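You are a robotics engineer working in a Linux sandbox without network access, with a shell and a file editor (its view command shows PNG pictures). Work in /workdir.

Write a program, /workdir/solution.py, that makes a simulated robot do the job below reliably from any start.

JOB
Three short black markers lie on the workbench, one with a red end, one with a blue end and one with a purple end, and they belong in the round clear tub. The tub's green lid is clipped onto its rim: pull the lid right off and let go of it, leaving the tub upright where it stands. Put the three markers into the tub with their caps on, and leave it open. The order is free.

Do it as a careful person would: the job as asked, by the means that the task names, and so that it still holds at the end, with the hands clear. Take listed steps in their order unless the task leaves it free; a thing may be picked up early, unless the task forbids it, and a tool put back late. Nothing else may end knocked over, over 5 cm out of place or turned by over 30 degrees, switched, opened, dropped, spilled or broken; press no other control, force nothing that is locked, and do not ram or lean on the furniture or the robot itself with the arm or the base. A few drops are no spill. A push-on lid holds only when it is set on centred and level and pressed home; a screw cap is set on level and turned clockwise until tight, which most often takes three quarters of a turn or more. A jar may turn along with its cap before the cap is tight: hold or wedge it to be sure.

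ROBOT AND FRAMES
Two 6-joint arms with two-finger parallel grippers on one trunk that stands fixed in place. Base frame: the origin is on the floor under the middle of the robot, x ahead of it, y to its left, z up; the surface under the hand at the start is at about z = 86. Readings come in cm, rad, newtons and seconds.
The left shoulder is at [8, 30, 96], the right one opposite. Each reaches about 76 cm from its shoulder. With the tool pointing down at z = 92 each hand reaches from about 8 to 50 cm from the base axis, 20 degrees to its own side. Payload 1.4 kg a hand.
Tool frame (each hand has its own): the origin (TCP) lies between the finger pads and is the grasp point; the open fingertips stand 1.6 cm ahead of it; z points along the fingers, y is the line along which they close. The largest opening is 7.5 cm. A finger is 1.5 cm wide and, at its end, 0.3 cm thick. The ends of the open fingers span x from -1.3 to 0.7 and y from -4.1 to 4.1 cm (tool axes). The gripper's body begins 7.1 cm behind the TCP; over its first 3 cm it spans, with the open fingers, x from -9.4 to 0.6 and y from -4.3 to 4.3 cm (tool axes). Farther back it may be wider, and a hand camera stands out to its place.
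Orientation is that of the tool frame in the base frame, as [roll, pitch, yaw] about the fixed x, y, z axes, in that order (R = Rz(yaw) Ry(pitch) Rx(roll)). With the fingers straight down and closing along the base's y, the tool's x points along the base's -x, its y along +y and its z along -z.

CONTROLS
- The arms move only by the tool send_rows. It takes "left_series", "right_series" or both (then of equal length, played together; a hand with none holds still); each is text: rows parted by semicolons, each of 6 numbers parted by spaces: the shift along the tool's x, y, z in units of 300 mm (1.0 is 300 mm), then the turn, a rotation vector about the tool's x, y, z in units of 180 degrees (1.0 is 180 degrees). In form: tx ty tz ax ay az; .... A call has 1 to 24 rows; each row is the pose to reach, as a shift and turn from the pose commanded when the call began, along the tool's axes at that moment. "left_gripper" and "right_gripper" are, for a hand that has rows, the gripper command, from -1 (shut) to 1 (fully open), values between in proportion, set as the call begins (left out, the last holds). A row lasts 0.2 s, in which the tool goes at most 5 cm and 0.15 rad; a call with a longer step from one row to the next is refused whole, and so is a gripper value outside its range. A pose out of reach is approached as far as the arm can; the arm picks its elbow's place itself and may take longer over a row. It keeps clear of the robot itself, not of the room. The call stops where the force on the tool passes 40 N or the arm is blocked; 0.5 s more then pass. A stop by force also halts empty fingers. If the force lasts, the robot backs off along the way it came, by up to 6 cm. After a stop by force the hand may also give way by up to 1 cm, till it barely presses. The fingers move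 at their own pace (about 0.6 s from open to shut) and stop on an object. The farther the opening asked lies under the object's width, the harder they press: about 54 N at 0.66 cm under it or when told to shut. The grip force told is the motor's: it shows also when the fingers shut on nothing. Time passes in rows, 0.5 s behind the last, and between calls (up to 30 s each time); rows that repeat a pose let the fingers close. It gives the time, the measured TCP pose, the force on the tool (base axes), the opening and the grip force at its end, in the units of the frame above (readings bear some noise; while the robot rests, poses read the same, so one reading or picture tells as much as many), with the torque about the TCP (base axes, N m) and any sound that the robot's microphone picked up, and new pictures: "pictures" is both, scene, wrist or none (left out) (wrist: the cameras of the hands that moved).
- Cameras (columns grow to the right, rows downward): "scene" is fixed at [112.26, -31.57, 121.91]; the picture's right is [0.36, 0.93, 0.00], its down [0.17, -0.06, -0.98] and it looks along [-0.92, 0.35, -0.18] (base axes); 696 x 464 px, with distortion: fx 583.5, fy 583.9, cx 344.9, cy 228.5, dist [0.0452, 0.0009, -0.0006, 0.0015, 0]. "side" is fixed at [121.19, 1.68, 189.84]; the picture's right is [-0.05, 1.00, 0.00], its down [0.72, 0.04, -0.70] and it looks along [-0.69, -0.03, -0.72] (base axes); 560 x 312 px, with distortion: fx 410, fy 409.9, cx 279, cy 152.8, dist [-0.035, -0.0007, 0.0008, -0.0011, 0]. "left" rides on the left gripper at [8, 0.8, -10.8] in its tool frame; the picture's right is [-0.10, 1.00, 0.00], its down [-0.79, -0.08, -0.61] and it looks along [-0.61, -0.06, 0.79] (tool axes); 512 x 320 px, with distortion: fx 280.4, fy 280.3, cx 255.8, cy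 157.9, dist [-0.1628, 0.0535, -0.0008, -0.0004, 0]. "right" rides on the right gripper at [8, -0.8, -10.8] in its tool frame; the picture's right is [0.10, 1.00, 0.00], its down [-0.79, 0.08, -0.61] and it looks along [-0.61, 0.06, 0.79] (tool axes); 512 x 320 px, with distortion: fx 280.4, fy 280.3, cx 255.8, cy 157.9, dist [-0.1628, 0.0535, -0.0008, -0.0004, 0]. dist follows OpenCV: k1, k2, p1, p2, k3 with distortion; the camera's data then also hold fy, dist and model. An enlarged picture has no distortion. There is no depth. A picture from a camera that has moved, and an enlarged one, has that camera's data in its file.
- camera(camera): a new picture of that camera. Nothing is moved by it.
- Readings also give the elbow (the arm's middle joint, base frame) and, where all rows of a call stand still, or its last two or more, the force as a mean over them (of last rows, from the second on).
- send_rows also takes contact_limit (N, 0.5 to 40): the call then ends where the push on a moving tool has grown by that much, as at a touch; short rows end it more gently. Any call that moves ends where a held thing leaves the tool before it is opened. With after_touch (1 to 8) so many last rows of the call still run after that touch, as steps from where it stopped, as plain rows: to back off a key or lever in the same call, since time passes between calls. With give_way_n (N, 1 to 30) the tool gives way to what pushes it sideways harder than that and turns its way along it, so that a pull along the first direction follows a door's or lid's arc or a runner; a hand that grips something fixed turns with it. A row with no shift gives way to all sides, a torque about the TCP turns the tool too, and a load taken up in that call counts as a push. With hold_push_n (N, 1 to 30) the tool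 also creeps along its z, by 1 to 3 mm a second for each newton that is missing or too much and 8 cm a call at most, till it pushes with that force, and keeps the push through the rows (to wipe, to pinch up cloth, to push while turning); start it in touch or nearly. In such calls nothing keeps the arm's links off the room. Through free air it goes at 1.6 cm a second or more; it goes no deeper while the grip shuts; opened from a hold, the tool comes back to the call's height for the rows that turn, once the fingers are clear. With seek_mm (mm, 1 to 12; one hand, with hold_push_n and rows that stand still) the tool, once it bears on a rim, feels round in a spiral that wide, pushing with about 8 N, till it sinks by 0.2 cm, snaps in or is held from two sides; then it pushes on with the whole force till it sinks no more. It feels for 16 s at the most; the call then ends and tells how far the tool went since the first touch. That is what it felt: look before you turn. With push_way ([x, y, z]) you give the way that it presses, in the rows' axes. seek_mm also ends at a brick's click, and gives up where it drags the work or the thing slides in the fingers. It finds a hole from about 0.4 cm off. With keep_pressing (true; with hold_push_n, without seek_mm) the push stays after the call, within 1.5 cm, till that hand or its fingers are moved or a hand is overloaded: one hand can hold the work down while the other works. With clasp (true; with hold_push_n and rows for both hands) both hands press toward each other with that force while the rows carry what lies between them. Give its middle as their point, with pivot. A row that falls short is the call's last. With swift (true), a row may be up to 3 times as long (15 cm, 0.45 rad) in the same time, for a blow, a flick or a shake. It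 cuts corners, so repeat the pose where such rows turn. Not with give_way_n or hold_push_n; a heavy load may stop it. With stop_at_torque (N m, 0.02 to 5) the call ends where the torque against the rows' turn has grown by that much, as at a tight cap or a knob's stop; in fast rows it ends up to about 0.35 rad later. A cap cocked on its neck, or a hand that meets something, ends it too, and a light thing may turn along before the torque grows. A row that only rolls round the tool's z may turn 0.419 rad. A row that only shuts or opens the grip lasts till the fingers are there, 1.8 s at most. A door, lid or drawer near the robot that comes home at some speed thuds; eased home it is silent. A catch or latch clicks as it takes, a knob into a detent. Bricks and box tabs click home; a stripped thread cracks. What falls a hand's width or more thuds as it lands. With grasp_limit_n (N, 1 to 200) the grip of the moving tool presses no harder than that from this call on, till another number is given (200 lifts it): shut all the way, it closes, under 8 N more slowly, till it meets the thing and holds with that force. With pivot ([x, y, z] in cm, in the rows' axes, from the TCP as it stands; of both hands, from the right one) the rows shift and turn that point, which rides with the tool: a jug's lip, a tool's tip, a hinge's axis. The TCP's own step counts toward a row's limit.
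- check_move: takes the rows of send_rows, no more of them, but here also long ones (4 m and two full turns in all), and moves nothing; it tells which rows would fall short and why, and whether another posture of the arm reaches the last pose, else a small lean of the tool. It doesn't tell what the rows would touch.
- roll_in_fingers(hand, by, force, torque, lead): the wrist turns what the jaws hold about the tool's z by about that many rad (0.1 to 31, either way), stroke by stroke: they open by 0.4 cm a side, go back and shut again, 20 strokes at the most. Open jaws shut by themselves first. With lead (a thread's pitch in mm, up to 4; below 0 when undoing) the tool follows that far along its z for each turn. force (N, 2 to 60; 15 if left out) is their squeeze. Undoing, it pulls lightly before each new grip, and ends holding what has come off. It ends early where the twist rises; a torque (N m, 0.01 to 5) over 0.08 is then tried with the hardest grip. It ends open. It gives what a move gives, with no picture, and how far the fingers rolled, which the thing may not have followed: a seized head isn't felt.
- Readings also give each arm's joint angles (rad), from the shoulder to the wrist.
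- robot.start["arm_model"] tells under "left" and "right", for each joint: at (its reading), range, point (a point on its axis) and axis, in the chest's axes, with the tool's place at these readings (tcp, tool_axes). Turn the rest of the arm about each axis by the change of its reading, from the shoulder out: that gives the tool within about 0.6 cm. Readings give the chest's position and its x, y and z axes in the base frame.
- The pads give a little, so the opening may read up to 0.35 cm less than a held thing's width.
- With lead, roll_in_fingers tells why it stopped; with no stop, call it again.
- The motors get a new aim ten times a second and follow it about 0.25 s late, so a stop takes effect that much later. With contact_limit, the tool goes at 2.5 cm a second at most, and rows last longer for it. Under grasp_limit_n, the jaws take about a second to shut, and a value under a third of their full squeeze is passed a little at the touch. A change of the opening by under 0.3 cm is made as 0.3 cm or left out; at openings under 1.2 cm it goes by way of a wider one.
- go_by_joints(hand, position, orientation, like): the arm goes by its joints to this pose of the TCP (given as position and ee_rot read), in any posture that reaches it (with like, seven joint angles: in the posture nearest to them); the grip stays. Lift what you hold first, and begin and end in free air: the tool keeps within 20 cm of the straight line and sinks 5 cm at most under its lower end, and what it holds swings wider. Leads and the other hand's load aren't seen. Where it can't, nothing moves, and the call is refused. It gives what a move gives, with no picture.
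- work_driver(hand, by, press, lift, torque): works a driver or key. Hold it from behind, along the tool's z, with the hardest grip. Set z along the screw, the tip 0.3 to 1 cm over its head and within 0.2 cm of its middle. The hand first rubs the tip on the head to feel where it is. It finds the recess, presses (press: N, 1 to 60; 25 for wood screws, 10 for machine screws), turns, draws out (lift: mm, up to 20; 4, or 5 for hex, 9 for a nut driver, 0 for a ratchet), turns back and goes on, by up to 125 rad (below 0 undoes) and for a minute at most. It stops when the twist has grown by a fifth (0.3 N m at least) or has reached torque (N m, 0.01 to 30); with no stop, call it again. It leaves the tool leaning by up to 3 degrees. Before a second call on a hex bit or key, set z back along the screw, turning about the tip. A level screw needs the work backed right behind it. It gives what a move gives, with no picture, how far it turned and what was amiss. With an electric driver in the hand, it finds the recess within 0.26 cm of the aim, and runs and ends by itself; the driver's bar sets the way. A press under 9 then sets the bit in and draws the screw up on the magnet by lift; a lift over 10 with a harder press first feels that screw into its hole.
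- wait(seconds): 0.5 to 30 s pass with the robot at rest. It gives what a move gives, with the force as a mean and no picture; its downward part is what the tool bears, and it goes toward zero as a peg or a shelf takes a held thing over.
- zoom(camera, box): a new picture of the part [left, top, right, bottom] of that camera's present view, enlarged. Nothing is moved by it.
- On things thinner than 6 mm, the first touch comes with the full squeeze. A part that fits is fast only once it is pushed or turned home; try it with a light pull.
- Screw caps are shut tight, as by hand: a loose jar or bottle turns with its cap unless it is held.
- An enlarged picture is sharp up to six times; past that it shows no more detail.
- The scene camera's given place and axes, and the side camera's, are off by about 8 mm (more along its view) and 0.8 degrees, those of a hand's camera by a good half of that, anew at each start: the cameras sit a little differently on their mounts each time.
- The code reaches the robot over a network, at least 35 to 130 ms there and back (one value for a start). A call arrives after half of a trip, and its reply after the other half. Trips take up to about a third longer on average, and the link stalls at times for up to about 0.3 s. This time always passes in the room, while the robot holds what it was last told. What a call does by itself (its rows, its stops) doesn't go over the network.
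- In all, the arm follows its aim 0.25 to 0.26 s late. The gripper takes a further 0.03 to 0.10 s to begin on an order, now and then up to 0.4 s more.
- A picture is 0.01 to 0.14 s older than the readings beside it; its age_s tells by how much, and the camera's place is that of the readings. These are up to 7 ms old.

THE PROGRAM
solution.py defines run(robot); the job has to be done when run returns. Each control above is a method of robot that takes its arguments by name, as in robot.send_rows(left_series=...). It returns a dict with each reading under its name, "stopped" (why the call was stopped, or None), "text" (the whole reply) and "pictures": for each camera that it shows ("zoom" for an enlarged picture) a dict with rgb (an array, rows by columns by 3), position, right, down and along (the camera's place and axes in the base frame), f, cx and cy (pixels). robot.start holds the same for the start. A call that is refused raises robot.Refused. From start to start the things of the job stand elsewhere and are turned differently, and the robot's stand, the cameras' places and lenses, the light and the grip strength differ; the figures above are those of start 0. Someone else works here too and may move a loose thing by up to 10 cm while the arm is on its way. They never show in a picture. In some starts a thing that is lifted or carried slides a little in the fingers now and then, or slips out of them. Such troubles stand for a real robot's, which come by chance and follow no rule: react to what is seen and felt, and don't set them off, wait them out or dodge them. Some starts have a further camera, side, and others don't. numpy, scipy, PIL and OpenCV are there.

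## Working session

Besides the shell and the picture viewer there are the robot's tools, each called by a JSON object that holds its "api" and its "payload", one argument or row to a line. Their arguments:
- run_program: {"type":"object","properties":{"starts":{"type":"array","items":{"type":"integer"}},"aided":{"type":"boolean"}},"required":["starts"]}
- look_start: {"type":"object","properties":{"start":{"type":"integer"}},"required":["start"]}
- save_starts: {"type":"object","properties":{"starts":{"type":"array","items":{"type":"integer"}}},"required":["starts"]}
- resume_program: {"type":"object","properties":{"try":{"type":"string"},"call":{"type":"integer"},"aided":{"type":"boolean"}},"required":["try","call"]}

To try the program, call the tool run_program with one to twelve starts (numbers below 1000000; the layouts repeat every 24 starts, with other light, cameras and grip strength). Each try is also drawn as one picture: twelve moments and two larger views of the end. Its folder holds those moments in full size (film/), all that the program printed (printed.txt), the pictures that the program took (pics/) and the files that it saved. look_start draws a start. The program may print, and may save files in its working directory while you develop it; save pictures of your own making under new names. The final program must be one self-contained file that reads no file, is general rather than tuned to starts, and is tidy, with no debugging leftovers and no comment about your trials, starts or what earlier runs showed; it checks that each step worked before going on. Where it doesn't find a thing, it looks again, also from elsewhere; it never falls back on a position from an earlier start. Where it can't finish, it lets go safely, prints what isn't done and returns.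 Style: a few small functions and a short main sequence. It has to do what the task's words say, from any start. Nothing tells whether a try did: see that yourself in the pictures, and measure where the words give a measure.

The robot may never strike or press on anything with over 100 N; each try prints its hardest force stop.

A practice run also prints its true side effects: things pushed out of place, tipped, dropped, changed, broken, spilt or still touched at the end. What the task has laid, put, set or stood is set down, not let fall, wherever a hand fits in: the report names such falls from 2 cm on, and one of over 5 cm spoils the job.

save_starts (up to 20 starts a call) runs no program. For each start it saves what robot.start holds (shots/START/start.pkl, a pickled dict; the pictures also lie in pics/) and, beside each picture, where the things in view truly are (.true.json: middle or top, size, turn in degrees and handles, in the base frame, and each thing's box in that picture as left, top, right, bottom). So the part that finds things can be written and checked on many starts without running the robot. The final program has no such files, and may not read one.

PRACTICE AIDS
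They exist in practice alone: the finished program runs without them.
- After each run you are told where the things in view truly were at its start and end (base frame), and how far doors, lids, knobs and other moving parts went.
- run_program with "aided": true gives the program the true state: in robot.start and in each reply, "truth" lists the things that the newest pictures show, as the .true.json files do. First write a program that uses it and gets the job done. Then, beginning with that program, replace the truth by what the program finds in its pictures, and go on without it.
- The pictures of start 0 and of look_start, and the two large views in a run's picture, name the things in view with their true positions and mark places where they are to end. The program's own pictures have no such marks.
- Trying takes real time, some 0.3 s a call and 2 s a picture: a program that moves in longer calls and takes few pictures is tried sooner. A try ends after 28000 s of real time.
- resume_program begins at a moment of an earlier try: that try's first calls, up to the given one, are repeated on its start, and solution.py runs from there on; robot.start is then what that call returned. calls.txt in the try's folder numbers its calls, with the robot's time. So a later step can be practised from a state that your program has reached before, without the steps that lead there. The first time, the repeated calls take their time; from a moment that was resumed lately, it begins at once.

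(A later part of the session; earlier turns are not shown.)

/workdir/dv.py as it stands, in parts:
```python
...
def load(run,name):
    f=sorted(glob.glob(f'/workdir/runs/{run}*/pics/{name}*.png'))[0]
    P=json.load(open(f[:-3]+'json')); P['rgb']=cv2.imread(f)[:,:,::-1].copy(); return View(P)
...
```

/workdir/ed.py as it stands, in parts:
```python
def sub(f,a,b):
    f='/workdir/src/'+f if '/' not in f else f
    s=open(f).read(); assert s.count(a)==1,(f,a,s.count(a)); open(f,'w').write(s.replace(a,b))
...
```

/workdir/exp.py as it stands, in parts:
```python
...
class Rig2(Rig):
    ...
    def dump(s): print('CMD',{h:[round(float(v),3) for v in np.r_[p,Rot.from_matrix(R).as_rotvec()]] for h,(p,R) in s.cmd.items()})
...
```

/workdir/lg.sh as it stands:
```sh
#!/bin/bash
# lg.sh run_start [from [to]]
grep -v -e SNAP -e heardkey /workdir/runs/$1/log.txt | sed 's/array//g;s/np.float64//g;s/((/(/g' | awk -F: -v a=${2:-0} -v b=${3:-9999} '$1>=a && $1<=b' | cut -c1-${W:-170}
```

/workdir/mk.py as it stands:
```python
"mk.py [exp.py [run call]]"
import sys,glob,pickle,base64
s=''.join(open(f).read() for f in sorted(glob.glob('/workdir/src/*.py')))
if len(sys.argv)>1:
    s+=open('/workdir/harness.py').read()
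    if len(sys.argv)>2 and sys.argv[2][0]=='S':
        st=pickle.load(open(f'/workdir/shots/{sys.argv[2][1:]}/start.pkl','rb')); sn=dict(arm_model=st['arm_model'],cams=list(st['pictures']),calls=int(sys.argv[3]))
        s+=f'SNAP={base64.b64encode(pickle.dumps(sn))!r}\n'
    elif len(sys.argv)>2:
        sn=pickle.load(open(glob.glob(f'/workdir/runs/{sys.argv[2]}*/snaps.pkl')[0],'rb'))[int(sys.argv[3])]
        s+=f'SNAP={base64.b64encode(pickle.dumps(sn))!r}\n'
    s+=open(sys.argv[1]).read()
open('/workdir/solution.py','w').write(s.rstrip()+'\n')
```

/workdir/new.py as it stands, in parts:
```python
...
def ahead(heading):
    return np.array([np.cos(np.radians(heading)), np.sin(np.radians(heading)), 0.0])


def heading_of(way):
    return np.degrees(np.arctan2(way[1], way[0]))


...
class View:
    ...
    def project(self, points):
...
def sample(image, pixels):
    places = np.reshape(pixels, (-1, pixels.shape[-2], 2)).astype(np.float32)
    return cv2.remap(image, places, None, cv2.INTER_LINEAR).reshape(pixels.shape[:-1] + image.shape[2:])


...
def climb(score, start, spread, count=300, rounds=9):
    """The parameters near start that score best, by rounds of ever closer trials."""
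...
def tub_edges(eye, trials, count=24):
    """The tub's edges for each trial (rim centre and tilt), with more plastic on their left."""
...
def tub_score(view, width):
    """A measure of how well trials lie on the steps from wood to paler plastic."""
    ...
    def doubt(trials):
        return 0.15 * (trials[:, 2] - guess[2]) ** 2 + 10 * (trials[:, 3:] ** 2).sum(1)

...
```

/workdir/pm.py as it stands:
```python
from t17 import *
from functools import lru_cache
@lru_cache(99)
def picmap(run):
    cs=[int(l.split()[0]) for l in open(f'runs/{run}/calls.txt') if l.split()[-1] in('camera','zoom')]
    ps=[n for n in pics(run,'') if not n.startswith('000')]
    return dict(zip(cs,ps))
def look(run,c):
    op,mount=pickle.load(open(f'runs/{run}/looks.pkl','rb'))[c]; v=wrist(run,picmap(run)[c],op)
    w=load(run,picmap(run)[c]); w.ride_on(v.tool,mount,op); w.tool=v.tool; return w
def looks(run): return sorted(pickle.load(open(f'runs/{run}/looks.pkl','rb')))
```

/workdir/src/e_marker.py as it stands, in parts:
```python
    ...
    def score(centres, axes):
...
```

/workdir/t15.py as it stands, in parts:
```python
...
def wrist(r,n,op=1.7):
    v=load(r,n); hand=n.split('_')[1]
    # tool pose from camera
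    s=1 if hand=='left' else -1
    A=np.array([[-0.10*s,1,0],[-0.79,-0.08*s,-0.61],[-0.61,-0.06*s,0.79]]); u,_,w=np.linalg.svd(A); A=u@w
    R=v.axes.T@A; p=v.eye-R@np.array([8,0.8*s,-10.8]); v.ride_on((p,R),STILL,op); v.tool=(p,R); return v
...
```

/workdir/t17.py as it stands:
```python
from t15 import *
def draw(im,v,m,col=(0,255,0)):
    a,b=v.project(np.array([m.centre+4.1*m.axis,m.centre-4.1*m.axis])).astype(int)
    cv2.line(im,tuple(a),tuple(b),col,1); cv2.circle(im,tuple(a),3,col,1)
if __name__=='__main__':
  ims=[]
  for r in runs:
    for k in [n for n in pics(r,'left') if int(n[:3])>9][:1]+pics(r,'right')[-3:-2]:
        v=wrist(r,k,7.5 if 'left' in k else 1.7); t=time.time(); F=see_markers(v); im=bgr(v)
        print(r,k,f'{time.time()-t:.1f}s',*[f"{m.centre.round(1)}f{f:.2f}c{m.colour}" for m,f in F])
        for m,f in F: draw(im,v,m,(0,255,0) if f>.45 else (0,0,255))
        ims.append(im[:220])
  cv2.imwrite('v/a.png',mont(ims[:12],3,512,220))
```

View /workdir/v/a.png

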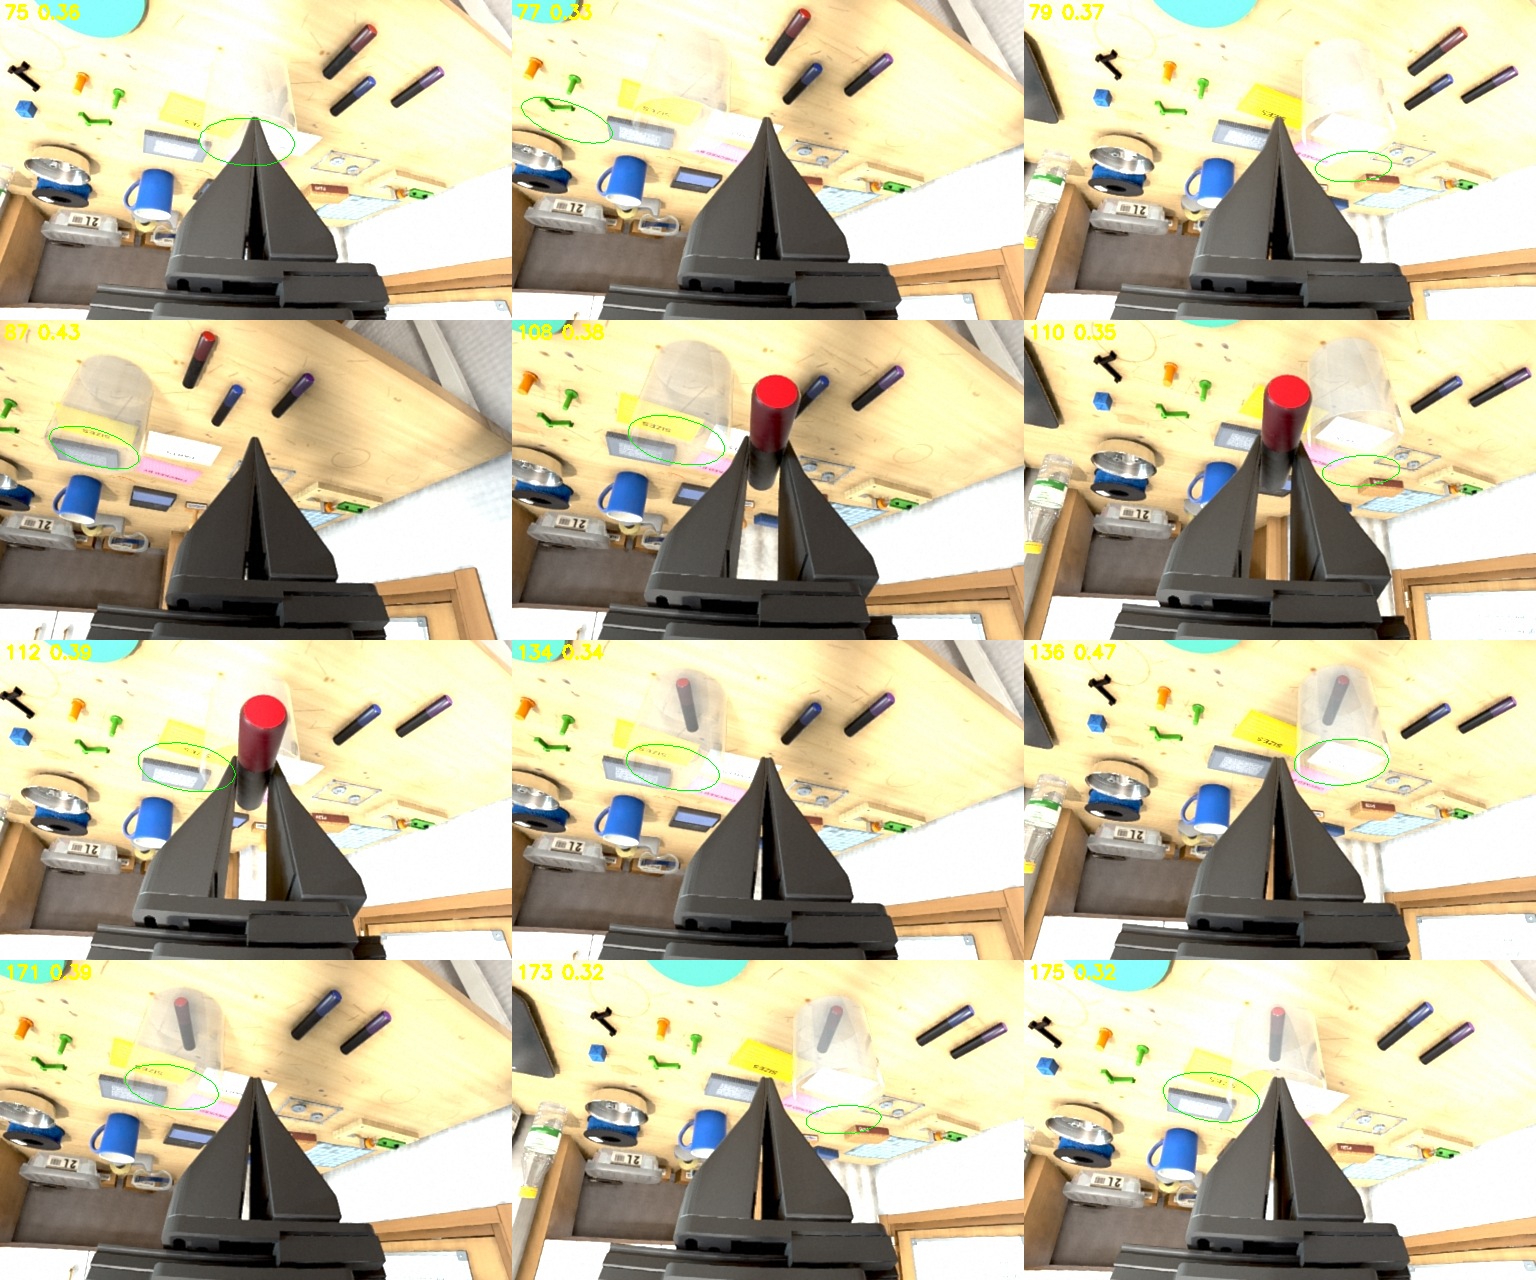

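```bash
cd /workdir && cat > t54.py <<'E'
from pm import *
import glob, new
from multiprocessing import Pool
T={0:(50.1,-11.9),1:(49.6,-17.3),2:(44.8,-25.5),3:(59.6,-9.5),4:(46.2,-25),5:(56.7,-11.8),6:(47.8,-9),7:(57,-20.2),8:(52.9,-16.5),9:(48.7,-8.3),10:(44.2,-10.6),11:(50.1,-22.8),12:(46.9,-22.7),13:(47.4,-21.8),14:(52.6,-14.7),15:(52.7,-11.8),16:(54.4,-15.3),17:(54,-22.3),18:(49.1,-14.3),19:(39.9,-8.5),20:(61.4,-14.6),21:(53.1,-16.6),22:(54.6,-26.7),23:(48.4,-21.9)}
def job(a):
    r,c=a; L=int(r.split('start')[1])%24; tub=np.array([T[L][0]+1.5,T[L][1]+.7,97])
    v=wrist(r,picmap(r)[c],1.6); p,R=v.tool
    coarse,fine=tub_score(v,4),tub_score(v,2.5)
    sh=np.mgrid[-21:21:0.5,-21:21:0.5].reshape(2,-1).T
    tr=np.r_[tub,0,0]+np.pad(sh,((0,0),(0,3))); m=coarse(tr); cache={}
    def refine(i):
        if i not in cache:
            best=tr[i]; spread=np.array([0.5,0.5,0.3,0.03,0.03]); doubt=lambda t:0.15*(t[:,2]-97)**2+10*(t[:,3:]**2).sum(1)
            for score,scale in((coarse,1),(fine,.5)): best=climb(lambda t:score(t)-doubt(t),best,scale*spread,200,8)
            shown=sample(v.clear,v.project(tub_edges(v.eye,best[None]))).mean()
            cache[i]=(best[:2],float(fine(best[None])[0]*(shown>.65)))
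        return cache[i]
    truth=refine(np.where(np.linalg.norm(sh,axis=1)<2.6,m,-9).argmax())
    res={}
    for bonus in (0,.05,.1):
        for d in (0,5,8):
            for a in range(0,360,90) if d else (0,):
                g=truth[0]+d*ahead(a+20)[:2]; off=tr[:,:2]-g
                i=np.where(np.abs(off).max(1)<13,m+bonus*(np.linalg.norm(off,axis=1)<2),-9).argmax()
                res[bonus,d,a]=(g,)+refine(i)
    return r,c,truth,res
if __name__=='__main__':
    jobs=[]
    for r in sorted(glob.glob('runs/04[457]*')+glob.glob('runs/052*')):
        r=r[5:]; L=int(r.split('start')[1])%24; mine=[]
        for c,n in picmap(r).items():
            if 'right' in n and c>55:
                p,R=wrist(r,n,1.6).tool; to=np.array(T[L])-p[:2]; h=R[:2,2]/np.linalg.norm(R[:2,2]); side=h[0]*to[1]-h[1]*to[0]
                hd=np.degrees(np.arctan2(T[L][1]+30,T[L][0]-8))
                if p[2]>105 and 5<abs(side)<12.5 and abs(heading_of(h)-hd)<4 and 7<h@to<20: mine.append((r,c))
        jobs+=mine if '52467' in r else mine[:3]
    print(len(jobs),flush=True)
    with Pool(2) as P: out=P.map(job,jobs,4)
    pickle.dump(out,open('t54.pkl','wb'))
E
time OMP_NUM_THREADS=1 OPENBLAS_NUM_THREADS=1 python t54.py
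cat > t55.py <<'E'
import pickle,numpy as np
out=pickle.load(open('t54.pkl','rb'))
f=np.array([o[2][1] for o in out]); print('true fit pct',np.percentile(f,[0,2,5,10,25,50]).round(2))
print('low:',[(o[0][4:],o[1],round(o[2][1],2)) for o in out if o[2][1]<.42])
for bonus in (0,.05,.1):
  for low in (.4,.3,.25):
    s=''
    for d in (0,5,8):
        good=stale=n=found=0
        for r,c,t,res in out:
            for (b,dd,a),(g,p,fit) in res.items():
                if b==bonus and dd==d:
                    n+=1; off=np.linalg.norm(p-g); acc=fit>.4 and off<4 or fit>low and off<2; right=np.linalg.norm(p-t[0])<2
                    good+=acc and right; stale+=acc and not right; found+=right and fit>.4
        s+=f' | d{d}: ok {good} wrong {stale} found {found} of {n}'
    print(bonus,low,s)
E
python t55.py
```

```text
169multiprocessing.pool.RemoteTraceback: 
"""
Traceback (most recent call last):
  File "/workdir/t54.py", line 10, in job
    tr=np.r_[tub,0,0]+np.pad(sh,((0,0),(0,3))); m=coarse(tr); cache={}
                                                  ~~~~~~^^^^
  File "/workdir/src/d_tub.py", line 31, in score
    step = sample(pale, pixels + inward) - sample(pale, pixels - inward)
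           ~~~~~~^^^^^^^^^^^^^^^^^^^^^^^
  File "/workdir/src/b_view.py", line 61, in sample
    return cv2.remap(image, places, None, cv2.INTER_LINEAR).reshape(pixels.shape[:-1] + image.shape[2:])
           ~~~~~~~~~^^^^^^^^^^^^^^^^^^^^^^^^^^^^^^^^^^^^^^^
cv2.error: OpenCV(4.12.0) /io/opencv/modules/imgproc/src/imgwarp.cpp:1713: error: (-215:Assertion failed) dst.cols < SHRT_MAX && dst.rows < SHRT_MAX && src.cols < SHRT_MAX && src.rows < SHRT_MAX in function 'remap'

"""

The above exception was the direct cause of the following exception:

Traceback (most recent call last):
  File "/workdir/t54.py", line 38, in <module>
    with Pool(2) as P: out=P.map(job,jobs,4)
                           ~~~~~^^^^^^^^^^^^
cv2.error: OpenCV(4.12.0) /io/opencv/modules/imgproc/src/imgwarp.cpp:1713: error: (-215:Assertion failed) dst.cols < SHRT_MAX && dst.rows < SHRT_MAX && src.cols < SHRT_MAX && src.rows < SHRT_MAX in function 'remap'


real	0m12.223s
user	0m13.476s
sys	0m1.221s
Traceback (most recent call last):
  File "/workdir/t55.py", line 2, in <module>
    out=pickle.load(open('t54.pkl','rb'))
                    ~~~~^^^^^^^^^^^^^^^^
FileNotFoundError: [Errno 2] No such file or directory: 't54.pkl'
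```

```bash
cd /workdir && sed -i 's/m=coarse(tr); cache/m=np.concatenate([coarse(t) for t in np.array_split(tr,4)]); cache/' t54.py && time OMP_NUM_THREADS=1 OPENBLAS_NUM_THREADS=1 python t54.py && python t55.py
```

```text
169
true fit pct [0.   0.25 0.31 0.34 0.47 0.52]
low: [('start17152', 95, 0.37), ('start52467', 77, 0.28), ('start52467', 83, 0.29), ('start52467', 85, 0.3), ('start52467', 108, 0.38), ('start52467', 114, 0.23), ('start52467', 116, 0.0), ('start52467', 134, 0.34), ('start52467', 171, 0.39), ('start52467', 173, 0.33), ('start52467', 177, 0.25), ('start52467', 179, 0.0), ('start52467', 187, 0.38), ('start52467', 189, 0.34), ('start52467', 193, 0.24), ('start52467', 195, 0.33), ('start52467', 228, 0.37), ('start52467', 230, 0.34), ('start52467', 244, 0.33), ('start52467', 278, 0.32), ('start52467', 305, 0.25), ('start52467', 307, 0.34), ('start52467', 319, 0.33)]
0 0.4  | d0: ok 144 wrong 1 found 144 of 169 | d5: ok 0 wrong 1 found 575 of 676 | d8: ok 0 wrong 0 found 575 of 676
0 0.3  | d0: ok 150 wrong 1 found 144 of 169 | d5: ok 0 wrong 2 found 575 of 676 | d8: ok 0 wrong 0 found 575 of 676
0 0.25  | d0: ok 150 wrong 1 found 144 of 169 | d5: ok 0 wrong 2 found 575 of 676 | d8: ok 0 wrong 0 found 575 of 676
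0.05 0.4  | d0: ok 146 wrong 0 found 146 of 169 | d5: ok 0 wrong 1 found 575 of 676 | d8: ok 0 wrong 0 found 575 of 676
0.05 0.3  | d0: ok 158 wrong 0 found 146 of 169 | d5: ok 0 wrong 3 found 575 of 676 | d8: ok 0 wrong 0 found 575 of 676
0.05 0.25  | d0: ok 158 wrong 0 found 146 of 169 | d5: ok 0 wrong 4 found 575 of 676 | d8: ok 0 wrong 1 found 575 of 676
0.1 0.4  | d0: ok 146 wrong 0 found 146 of 169 | d5: ok 0 wrong 1 found 568 of 676 | d8: ok 0 wrong 0 found 575 of 676
0.1 0.3  | d0: ok 161 wrong 0 found 146 of 169 | d5: ok 0 wrong 7 found 568 of 676 | d8: ok 0 wrong 0 found 575 of 676
0.1 0.25  | d0: ok 163 wrong 0 found 146 of 169 | d5: ok 0 wrong 12 found 568 of 676 | d8: ok 0 wrong 8 found 575 of 676
real	0m47.623s
user	1m9.096s
sys	0m5.827s
```

```bash
cd /workdir && sed -i 's/for bonus in (0,.05,.1):/for bonus in ((0,2),(.05,2),(.05,2.5),(.05,3)):/; s/for d in (0,5,8):/for d in (1,2,4,5,6,8):/; s/m+bonus\*(np.linalg.norm(off,axis=1)<2)/m+bonus[0]*(np.linalg.norm(off,axis=1)<bonus[1])/' t54.py && OMP_NUM_THREADS=1 OPENBLAS_NUM_THREADS=1 python t54.py && cat > t55.py <<'E'
import pickle,numpy as np
out=pickle.load(open('t54.pkl','rb'))
for name,sel in (('washed out',lambda r:'52467' in r),('others',lambda r:'52467' not in r)):
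 print(name)
 for bonus,low,rad in (((0,2),.4,0),((.05,2),.3,2),((.05,2),.3,2.5),((.05,2.5),.3,2.5),((.05,3),.3,3)):
    s=''
    for d in (1,2,4,5,6,8):
        good=stale=n=0
        for r,c,t,res in out:
            if not sel(r): continue
            for (b,dd,a),(g,p,fit) in res.items():
                if b==bonus and dd==d:
                    n+=1; off=np.linalg.norm(p-g); acc=fit>.4 and off<4 or fit>low and off<rad; right=np.linalg.norm(p-t[0])<2
                    good+=right and (acc or fit>.4); stale+=acc and not right
        s+=f' | d{d}: {good}/{stale}'
    print(' ',bonus,low,rad,s,'of',n)
E
python t55.py
```

```text
169
washed out
  (0, 2) 0.4 0  | d1: 15/3 | d2: 14/2 | d4: 14/1 | d5: 15/1 | d6: 15/1 | d8: 16/0 of 112
  (0.05, 2) 0.3 2  | d1: 67/0 | d2: 37/1 | d4: 14/3 | d5: 15/3 | d6: 15/3 | d8: 16/0 of 112
  (0.05, 2) 0.3 2.5  | d1: 67/0 | d2: 59/1 | d4: 14/4 | d5: 15/4 | d6: 15/3 | d8: 16/1 of 112
  (0.05, 2.5) 0.3 2.5  | d1: 66/0 | d2: 64/2 | d4: 14/4 | d5: 15/4 | d6: 15/3 | d8: 16/0 of 112
  (0.05, 3) 0.3 3  | d1: 65/2 | d2: 62/3 | d4: 14/4 | d5: 15/3 | d6: 15/3 | d8: 15/1 of 112
others
  (0, 2) 0.4 0  | d1: 560/0 | d2: 560/0 | d4: 560/0 | d5: 560/0 | d6: 559/0 | d8: 559/0 of 564
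  (0.05, 2) 0.3 2  | d1: 564/0 | d2: 562/0 | d4: 558/1 | d5: 560/0 | d6: 559/0 | d8: 559/0 of 564
  (0.05, 2) 0.3 2.5  | d1: 564/0 | d2: 564/0 | d4: 558/2 | d5: 560/0 | d6: 559/0 | d8: 559/0 of 564
  (0.05, 2.5) 0.3 2.5  | d1: 564/0 | d2: 564/0 | d4: 558/2 | d5: 559/0 | d6: 559/0 | d8: 559/0 of 564
  (0.05, 3) 0.3 3  | d1: 564/0 | d2: 564/0 | d4: 558/2 | d5: 558/2 | d6: 559/0 | d8: 559/0 of 564
```

```bash
cd /workdir && cmp solution.py cand_052.py && echo same && cat src/d_tub.py && cat src/g_stow.py
```

```text
same
# ---------------------------------------------------------------- seeing the open tub

EDGE_STEPS = np.array([[0.15], [0.15], [0.18], [0.15], [0.08]])  # foot, side, far rim, side, near rim


def tub_edges(eye, trials, count=24):
    """The tub's edges for each trial (rim centre and tilt), with more plastic on their left."""
    to = eye - trials[:, :3]
    taper = (TUB_RIM - TUB_FOOT) / TUB_HEIGHT
    middle = np.arctan2(to[:, 1], to[:, 0])[:, None, None]
    half = np.arccos(np.minimum(0.99, (TUB_RIM + taper * to[:, 2]) / np.hypot(*to[:, :2].T)))
    t, one = np.linspace(0.04, 0.96, count), np.ones(count)
    halves = np.array([2 * t - 1, one, 1 - 2 * t, -one, 1 - 2 * t])
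    angle = middle + half[:, None, None] * halves + np.outer([0, 0, 2 * np.pi, 0, 0], t)
    depth = TUB_HEIGHT * np.array([one, 1 - t, 0 * t, t, 0 * t]) + 0 * angle
    radius = TUB_RIM - taper * depth
    spokes = np.stack([radius * np.cos(angle), radius * np.sin(angle), -depth], -1)
    tilts = np.c_[trials[:, 3:], np.zeros(len(trials))]
    return trials[:, None, None, :3] + spokes + np.cross(tilts[:, None, None], spokes)


def tub_score(view, width):
    """A measure of how well trials lie on the steps from wood to paler plastic."""
    light = np.log(cv2.GaussianBlur(view.rgb, (0, 0), 0.55 * width) + 20)
    pale = light[..., 2] - light[..., 0]

    def score(trials):
        pixels = view.project(tub_edges(view.eye, trials))
        along = np.gradient(pixels, axis=2)
        inward = width * unit(along) @ [[0, -1], [1, 0]]
        step = sample(pale, pixels + inward) - sample(pale, pixels - inward)
        shown = sample(view.clear, pixels) * np.linalg.norm(along, axis=-1).clip(0, 5)
        likely = np.tanh(2 * step / EDGE_STEPS) / (1 + (0.4 * step / EDGE_STEPS) ** 4)
        return (likely * shown).sum((1, 2)) / (shown.sum((1, 2)) + 100)

    return score


def see_tub(view, guess, radius, least):
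    """The centre of the open tub's rim, near a guess and at about its height, and how well it
    fits; not at all where less than the least share of its edges is in view."""
    coarse, fine = tub_score(view, 4), tub_score(view, 2.5)

    def doubt(trials):
        return 0.15 * (trials[:, 2] - guess[2]) ** 2 + 10 * (trials[:, 3:] ** 2).sum(1)

    shifts = np.mgrid[-radius:radius:0.5, -radius:radius:0.5].reshape(2, -1).T
    trials = np.r_[guess, 0, 0] + np.pad(shifts, ((0, 0), (0, 3)))
    best, spread = trials[coarse(trials).argmax()], np.array([0.5, 0.5, 0.3, 0.03, 0.03])
    for score, scale in ((coarse, 1), (fine, 0.5)):
        best = climb(lambda trials: score(trials) - doubt(trials), best, scale * spread, 200, 8)
    shown = sample(view.clear, view.project(tub_edges(view.eye, best[None]))).mean()
    return best[:3], fine(best[None])[0] * (shown > least)


# ---------------------------------------------------------------- putting the markers in

Grasp = namedtuple("Grasp", "hand sign pitch skew lean")  # sign: 1 with the fingers toward the cap
PICK_OPENING, DROP_OPENING = 3.8, 2.7


@cache
def hand_points(opening):
    """Points on the fingers, the gripper's body and its camera, in the tool's axes."""
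    z = np.r_[np.linspace(1.55, -6, 16), np.arange(-7.5, -22, -1.5)]
    thick = np.interp(-z, [-1.55, 1.2, 4.5, 6], [0.3, 0.75, 2.9, 3.2])
    wide = np.where(z < -6, 5.5, opening / 2 + thick)
    back = np.interp(-z, [-1.55, -0.7, 5.5, 7], [-0.4, -1.3, -8.5, -9.4])
    body = [np.c_[0.6 + share * (back - 0.6), side * wide, z]
            for share in np.linspace(0, 1, 5) for side in (-1, 0, 1)]
    return np.vstack(body + [list(itertools.product((7, 9), (-1.8, 1.8), (-9.8, -11.8)))])


def picking_pose(grasp, marker, away=0.0, back=0.0):
    """The fingertips on the bench astride the marker's barrel, or drawn away along the fingers."""
    heading = heading_of(grasp.sign * marker.axis) + grasp.skew
    rot = turn(np.radians(grasp.lean) * ahead(heading)) @ attitude(heading, grasp.pitch)
    corner = 0.5 * abs(rot[2, 0]) + 1.8 * abs(rot[2, 1])
    tips = marker.centre - 1.3 * marker.axis + (corner - MARKER_RADIUS) * UP
    return tips - rot @ (FINGERTIP + [-back, 0, away]), rot


def failures(rig, marker):
    """The grasps that have come to nothing at this marker's place."""
    return [grasp for place, grasp in rig.failed if np.linalg.norm((place - marker.centre)[:2]) < 3]


def merit(rig, marker, grasp):
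    """Good grasps keep off the tub, are steep, square, upright and untried, and are the right hand's."""
    swept = np.vstack([position + hand_points(PICK_OPENING) @ rot.T for position, rot in (
        picking_pose(grasp, marker, *at) for at in ((0, 0), (4.5, 1), (11, 3)))]) - rig.tub
    room = np.maximum(np.hypot(swept[:, 0], swept[:, 1]) - TUB_RIM, swept[:, 2]).min()
    tried = sum(0.2 + 0.1 * np.equal(grasp[1:], other[1:]).sum() * (grasp.hand == other.hand)
                for other in failures(rig, marker))
    return (min(0, room - 1.7) - (grasp.skew / 50) ** 2 - (grasp.lean / 15) ** 2 - tried
            - abs(grasp.pitch - 72) / 50 - max(0, 54 - grasp.pitch) / 12 - (grasp.hand == "left"))


def between_hands(rig):
    """About where the left hand should lay a marker for the right one."""
    return np.array([max(46, rig.front), max(rig.tub[1] + 14, -2)])


def choose_grasp(rig, markers):
    """The marker that can be taken best, and how; the left hand first clears the place to pass them on."""
    grasps = [Grasp(hand, *rest) for hand, steepest in (("right", 88), ("left", 64))
              for rest in itertools.product((-1, 1), range(steepest, 44, -4), range(-30, 31, 10),
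                                            (-10, 0, 10))]
    choices = [(marker, grasp) for marker in markers for grasp in grasps
               if picking_pose(grasp, marker)[1][0, 2] > -0.2]
    merits = np.array([merit(rig, *choice) for choice in choices])
    in_the_way = min(markers, key=lambda marker: np.linalg.norm(marker.centre[:2] - between_hands(rig)))
    later = np.array([grasp.hand == "left" and marker is not in_the_way for marker, grasp in choices])
    ranks = np.where(merits > -3.5, 1.2 * later - merits, np.inf)
    for index in np.argsort(ranks)[:np.isfinite(ranks).sum()]:
        marker, grasp = choices[index]
        position, rot = picking_pose(grasp, marker, 11, 3)
        above = np.r_[position[:2], TRAVEL_LEVEL], rot
        if rig.arms[grasp.hand].reaches([picking_pose(grasp, marker), above]):
            return marker, grasp
    rig.failed += [(marker.centre, Grasp(None, 0, 0, 0, 0)) for marker in markers]
    raise Setback("a marker is out of reach")


def see_again(rig, hand, marker):
    """The same marker as the hand's camera has it now, by outline where sheen hides its colours."""
    def off(seen):
        return np.linalg.norm((seen.centre - marker.centre)[:2]) + 35 * (1 - seen.axis @ marker.axis)

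    view = rig.look(hand)
    place = view.on_level(view.project(marker.centre), TABLE + MARKER_RADIUS)[0, :2]
    outline, fit = fit_lying(view, place, heading_of(marker.axis), 0.6)
    for seen in sorted(see_markers(view), key=off) + [outline] * int(fit > 0.45):
        if off(seen) < 4:
            return seen
    raise Setback("the marker is not where it was")


def touch_down(rig, hand, pose_at):
    """Bring the fingertips down to the bench along the fingers."""
    rig.reach(hand, pose_at(2.2), pace=0.8, within=0.2)
    rig.go(hand, pose_at(0.7), pace=0.5)
    feel_down(rig, hand, pose_at(0))


def pick_up(rig, marker, grasp):
    """Take the marker off the bench and lift it a little."""
    hand, picking = grasp.hand, partial(picking_pose, grasp)
    withdraw(rig, *(other for other in HANDS if other != hand))
    travel(rig, hand, picking(marker, 11, 3), opening=5.5)
    marker = see_again(rig, hand, marker)
    rig.reach(hand, picking(marker, 4.5, 1), pace=1.5, within=0.4, opening=PICK_OPENING)
    marker = see_again(rig, hand, marker)
    touch_down(rig, hand, partial(picking, marker))
    rig.grip(hand, 0, hold=6, grasp_limit_n=15)
    if not 1.3 < rig.opening(hand) < 2.6:
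        rig.grip(hand, PICK_OPENING, hold=3)
        raise Setback("the fingers missed the marker")
    position, rot = picking(marker)
    centre, axis = [marker.centre - position, marker.axis] @ rot * [1, 0, 1]
    rig.held[hand] = Marker(centre, unit(axis))
    rig.shift(hand, 5 * UP, pace=1)


def raise_marker(rig):
    """Lift the right hand straight up to the level that clears the tub."""
    position, rot = rig.pose("right")
    above = np.r_[position[:2], max(position[2], TRAVEL_LEVEL)]
    poses = [(above, rot @ turn([0, -nod, 0])) for nod in np.arange(0, 0.7, 0.07)]
    rig.go("right", first_in_reach(rig, "right", poses), pace=1.5)


def set_down(rig, hand, laying):
    """Lay the held marker on the bench, by the poses that would pick it up there."""
    way_there = np.linspace(rig.pose(hand)[0], laying(5)[0], 20) - rig.tub
    if np.hypot(way_there[:, 0], way_there[:, 1]).min() < TUB_RIM + 3 or hand == "right":
        travel(rig, hand, laying(5))
    rig.reach(hand, laying(5), pace=1.5, tries=2)
    touch_down(rig, hand, laying)
    rig.grip(hand, PICK_OPENING, hold=4)
    rig.go(hand, laying(6), pace=0.8)


def pass_on(rig, spot):
    """Lay the left hand's marker at the spot, pointing ahead, for the right hand to take."""
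    axis = rig.held["left"].axis
    sign = -np.sign(axis[0])
    grasp = Grasp("left", sign, np.clip(np.degrees(np.arccos(sign * axis[2])), 45, 75), 0, 0)
    layings = (partial(picking_pose, grasp, Marker(spot + MARKER_RADIUS * UP, sign * ahead(heading)))
               for heading in (0, -10, 10, -20, 20, -30, 30))
    set_down(rig, "left", first_in_reach(rig, "left", layings, lambda at: [at(), at(11, 3)]))


def note_held(rig, view):
    """See how the right hand's marker sits now, and leave it out of the view."""
    position, rot = rig.pose("right")
    rig.held["right"] = see_held(view, (position, rot), rig.held["right"])
    view.hide(position + marker_points(rig.held["right"]) @ rot.T)


def find_tub(rig):
    """Bring the tub's place up to date, looking past the fingers on one side or the other.
    Where it has moved, a second look has to bear that out."""
    places = [rig.tub]
    for aside, beyond in ((9, 0), (-9, 0), (0, 0), (9, -7), (-9, -7), (18, 0), (-18, 0), (0, 6)):
        view = look_at_tub(rig, places[-1], aside, beyond)
        if rig.holds("right"):
            note_held(rig, view)
        seen, fit = see_tub(view, places[-1], 13, 0.65)
        if fit > 0.4:
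            places.append(np.r_[seen[:2], rig.tub[2]])
            if np.linalg.norm(places[:-1] - places[-1], axis=1).min() < 4:
                rig.tub = places[-1]
                return
    raise Setback("the open tub was not found")


def dropping_pose(rig, rim, rot, rise, back=0.4):
    """The held marker over the rim, its lowest point so far above it, its top clear of the far side."""
    held = rig.held["right"]
    over = rim - back * ahead(heading_of(rot[:, 2])) - rot @ held.centre
    return np.r_[over[:2], rim[2] + rise - (marker_points(held) @ rot[2]).min()], rot


def aim_at_tub(rig):
    """Bring the marker up to the tub; the rim as the hand has it there, and the hand's axes."""
    raise_marker(rig)
    find_tub(rig)
    heading = heading_of(rig.tub - rig.arms["right"].points[0])
    rim = rig.tub - 0.6 * ahead(heading)
    rot = first_in_reach(rig, "right", (attitude(heading, pitch) for pitch in range(66, 30, -3)),
                         lambda rot: [dropping_pose(rig, rim, rot, *at) for at in ((4, 0.4), (-4, -1))])
    rig.reach("right", dropping_pose(rig, rim, rot, 2.5, 2.4), pace=1.2, within=0.6)
    view = rig.look("right")
    note_held(rig, view)
    closer, fit = see_tub(view, rim, 2, 0.3)
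    off = np.linalg.norm((closer - rim)[:2])
    return (closer if fit > 0.4 and off < 4 or fit > 0.32 and off < 1.6 else rim), rot


def put_in(rig):
    """Lower the right hand's marker into the tub as far as the fingers fit, and let go."""
    rim, rot = aim_at_tub(rig)
    dropping = partial(dropping_pose, rig, rim, rot)
    rig.reach("right", dropping(1.2), pace=0.6, within=0.2)
    points = dropping(0, 0)[0] - rim + hand_points(DROP_OPENING) @ rot.T
    depth = points[np.hypot(points[:, 0], points[:, 1]) > TUB_RIM - 1.4, 2].min()
    try:
        rig.reach("right", dropping(-depth / 2), pace=0.5, within=0.3, tries=2)
        if rig.miss("right", dropping(-depth / 2))[2] < -1:
            raise Setback("the marker came down on the rim")
        rig.go("right", dropping(-depth), pace=0.5)
        rig.grip("right", DROP_OPENING, hold=5)
    finally:
        rig.stowed += not rig.holds("right")
        rig.go("right", dropping(4), pace=0.8)


def is_new(rig, view, marker, known):
    """Whether this marker lies outside the tub, and is none of those known."""
    places = np.vstack([marker.centre, view.on_level(view.project(marker.centre), TABLE + 1.5)])
    return (np.linalg.norm((places - rig.tub)[:, :2], axis=1).min() > TUB_FOOT
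            and all(np.linalg.norm((other.centre - marker.centre)[:2]) > 3 for other in known))


def markers_outside(rig):
    """The markers that show on the bench; more views are taken where one is missing or picking failed."""
    markers = []
    views = itertools.islice(look_round(rig), 3 if rig.stowed >= 3 else None)
    for number, view in enumerate(views):
        known = [marker for marker in markers if not failures(rig, marker)]
        markers += [marker for marker in see_markers(view) if is_new(rig, view, marker, known)]
        complete = len(markers) + rig.stowed >= 3 or number >= 2
        if complete and any(len(failures(rig, marker)) <= number for marker in markers):
            break
    rig.front = min(rig.front, rig.tub[0] + 3, *(marker.centre[0] for marker in markers))
    return markers


def relay_spot(rig):
    """A free place that both hands reach, well in from the bench's edge."""
    farther = np.max([np.linalg.norm(BENCH - arm.points[0][:2], axis=2) for arm in rig.arms.values()], 0)
    allowed = (farther < 58) & (BENCH[..., 0] > min(rig.front, 54) - 1)
    return find_spot(rig, between_hands(rig), (6.5, 4), allowed)


def stow(rig, marker, grasp):
    """Put this marker into the tub, or have the left hand bring it within the right one's reach."""
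    hand = grasp.hand
    deliver = partial(put_in, rig) if hand == "right" else partial(pass_on, rig, relay_spot(rig))
    put_back = partial(set_down, rig, hand, partial(picking_pose, grasp, marker))
    with trying():
        pick_up(rig, marker, grasp)
    if not rig.holds(hand):
        rig.failed.append((marker.centre, grasp))
    for step in [deliver] * 4 + [put_back, partial(let_go, rig, hand)]:
        if rig.holds(hand):
            with trying():
                step()


def fill_tub(rig):
    """Stow markers till none shows on the bench any more."""
    for _ in range(20):
        with trying():
            find_tub(rig)
            markers = markers_outside(rig)
            if not markers or rig.stowed >= 3 and all(failures(rig, marker) for marker in markers):
                break
            stow(rig, *choose_grasp(rig, markers))
    if rig.stowed < 3:
        raise Setback(f"only {rig.stowed} of the three markers were put into the tub")


def run(robot):
    rig = Rig(robot)
    try:
        get_ready(rig)
        open_tub(rig)
        fill_tub(rig)
        print("done")
    except Setback as why:
        print("not finished:", why)
    for hand in filter(rig.holds, HANDS):
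        with trying():
            let_go(rig, hand)
    withdraw(rig)
```

```bash
cd /workdir && cat ed.py && python - <<'EOF'
from ed import sub
sub('d_tub.py', '''    best, spread = trials[coarse(trials).argmax()], np.array([0.5, 0.5, 0.3, 0.03, 0.03])
''', '''    favour = 0.05 * (np.hypot(*shifts.T) < 2.5)  # the guess wins a near tie
    best, spread = trials[(coarse(trials) + favour).argmax()], np.array([0.5, 0.5, 0.3, 0.03, 0.03])
''')
sub('g_stow.py', '''        if fit > 0.4:
            places.append(''', '''        if fit > 0.4 or fit > 0.3 and np.linalg.norm((seen - rig.tub)[:2]) < 2.5:
            places.append(''')
EOF
python mk.py && diff cand_052.py solution.py; awk 'length>110' solution.py; python -c "import ast;ast.parse(open('solution.py').read())"; wc solution.py
```

```text
def sub(f,a,b):
    f='/workdir/src/'+f if '/' not in f else f
    s=open(f).read(); assert s.count(a)==1,(f,a,s.count(a)); open(f,'w').write(s.replace(a,b))
def between(f,a,b,new):
    f='/workdir/src/'+f if '/' not in f else f
    s=open(f).read(); i=s.index(a); j=s.index(b,i) if b else len(s); open(f,'w').write(s[:i]+new+s[j:])
516c516,517
<     best, spread = trials[coarse(trials).argmax()], np.array([0.5, 0.5, 0.3, 0.03, 0.03])
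---
>     favour = 0.05 * (np.hypot(*shifts.T) < 2.5)  # the guess wins a near tie
>     best, spread = trials[(coarse(trials) + favour).argmax()], np.array([0.5, 0.5, 0.3, 0.03, 0.03])
1171c1172
<         if fit > 0.4:
---
>         if fit > 0.4 or fit > 0.3 and np.linalg.norm((seen - rig.tub)[:2]) < 2.5:
 1289  7547 60050 solution.py
```

{"api": "run_program", "payload": {
  "starts": [52467]
}}

```text
start 52467: the program ran to its end; ended at 771 s after 405 calls; force stops 0; side effects: none; picture: runs/053_start52467/film.png
truly, at the start (base frame, cm): parts tub middle [59.6, -9.5, 91.5], turned -7.0 degrees; mini marker middle [52.3, 0.0, 86.9], turned -90.0 degrees; mini marker middle [58.3, 6.0, 86.9], turned -90.0 degrees; mini marker middle [52.3, 13.0, 86.9], turned -90.0 degrees; marker cap middle [49.3, 13.0, 86.9], turned -90.0 degrees; marker cap middle [55.3, 6.0, 86.9], turned -90.0 degrees; parts tub lid middle [59.6, -9.5, 96.7], turned -7.0 degrees; thick printed peg middle [70.5, -29.5, 87.5], turned -90.0 degrees; marker cap middle [49.3, 0.0, 86.9], turned -90.0 degrees; printed peg middle [72.0, -24.5, 87.5], turned -90.0 degrees; model kit runner middle [76.0, 21.0, 86.3], turned -84.0 degrees; model wheel middle [74.7, 18.3, 86.3], turned -84.0 degrees; model gear middle [77.5, 24.2, 86.3], turned -84.0 degrees; index card middle [73.0, -11.5, 86.1], turned -94.0 degrees; printed roller middle [77.8, 41.4, 89.5], turned -90.0 degrees; printed hook middle [80.1, -27.9, 86.4], turned -65.0 degrees
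truly, at the end (base frame, cm): parts tub middle [60.4, -10.3, 91.5], turned -2.0 degrees; mini marker middle [60.1, -8.9, 87.2], turned -63.0 degrees; mini marker middle [61.3, -11.5, 87.2], turned -66.0 degrees; mini marker middle [61.1, -10.0, 88.1], turned 113.0 degrees; parts tub lid middle [56.0, -28.9, 86.5], turned -27.0 degrees; marker cap middle [58.6, -12.7, 87.2], turned -64.0 degrees; marker cap middle [58.5, -11.2, 88.2], turned 113.0 degrees; marker cap middle [57.4, -10.2, 87.2], turned -63.0 degrees; thick printed peg middle [70.5, -29.5, 87.5], turned -90.0 degrees; printed peg middle [72.0, -24.5, 87.5], turned -90.0 degrees
truly, parts that move: bent steel tab turns from -20 (shut) to 70 (open) degrees: 40 at the start, 40 to 40 on the way, 40 at the end
setback: out of the left hand's reach
setback: out of the left hand's reach
setback: out of the left hand's reach
setback: out of the left hand's reach
setback: out of the left hand's reach
setback: out of the left hand's reach
setback: out of the left hand's reach
setback: out of the left hand's reach
setback: out of the left hand's reach
setback: out of the left hand's reach
setback: out of the left hand's reach
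setback: out of the left hand's reach
done
```

```bash
cd /workdir && cat runs/053_start52467/printed.txt | head -40; cat l2.sh; grep -n "out of the" -B8 -A8 solution.py | head -120; grep -c . runs/053_start52467/calls.txt; grep -c . runs/052_start52467/calls.txt
```

```text
setback: out of the left hand's reach
setback: out of the left hand's reach
setback: out of the left hand's reach
setback: out of the left hand's reach
setback: out of the left hand's reach
setback: out of the left hand's reach
setback: out of the left hand's reach
setback: out of the left hand's reach
setback: out of the left hand's reach
setback: out of the left hand's reach
setback: out of the left hand's reach
setback: out of the left hand's reach
done
#!/bin/bash
./lg.sh $@ | sed 's/|tub\[.*//' | grep -v ': m\['
230-        self.shift(hand, STILL, hold=hold, opening=opening, **options)
231-
232-    def go(self, hand, goal, **options):
233-        self.move({hand: self.miss(hand, goal)}, **options)
234-
235-    def reach(self, hand, goal, within=0.5, tries=4, **options):
236-        """Go straight to a pose, and make up for what the soft joints fall short."""
237-        if not self.arms[hand].reaches([goal], 0.3):
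238:            raise Setback(f"out of the {hand} hand's reach")
239-        for _ in range(tries):
240-            self.go(hand, goal, **options)
241-            if np.linalg.norm(self.miss(hand, goal) * [1, 1, 1, 5, 5, 5]) < within:
242-                break
243-
244-    def look(self, camera):
245-        view = View(self.call("camera", camera=camera)["pictures"][camera])
246-        if camera in HANDS:
--
730-    rig.grip(hand, 3.8, hold=4)
731-
732-
733-def first_in_reach(rig, hand, choices, poses_of=lambda pose: [pose], cares=(1, 0.6)):
734-    """The first choice whose poses the hand reaches with ease, or else with less to spare."""
735-    for care, choice in itertools.product(cares, choices):
736-        if rig.arms[hand].reaches(poses_of(choice), care):
737-            return choice
738:    raise Setback(f"out of the {hand} hand's reach")
739-
740-
741-def about(rig, hand, pose):
742-    """This pose, turned a little where that brings it within reach."""
743-    turns = sorted(itertools.product((0, -0.1, 0.1, -0.2, 0.2), repeat=3), key=np.linalg.norm)
744-    return first_in_reach(rig, hand, [(pose[0], turn(by) @ pose[1]) for by in turns], cares=[0.5])
745-
746-
--
1149-    sign = -np.sign(axis[0])
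1150-    grasp = Grasp("left", sign, np.clip(np.degrees(np.arccos(sign * axis[2])), 45, 75), 0, 0)
1151-    layings = (partial(picking_pose, grasp, Marker(spot + MARKER_RADIUS * UP, sign * ahead(heading)))
1152-               for heading in (0, -10, 10, -20, 20, -30, 30))
1153-    set_down(rig, "left", first_in_reach(rig, "left", layings, lambda at: [at(), at(11, 3)]))
1154-
1155-
1156-def note_held(rig, view):
1157:    """See how the right hand's marker sits now, and leave it out of the view."""
1158-    position, rot = rig.pose("right")
1159-    rig.held["right"] = see_held(view, (position, rot), rig.held["right"])
1160-    view.hide(position + marker_points(rig.held["right"]) @ rot.T)
1161-
1162-
1163-def find_tub(rig):
1164-    """Bring the tub's place up to date, looking past the fingers on one side or the other.
1165-    Where it has moved, a second look has to bear that out."""
405
330
```

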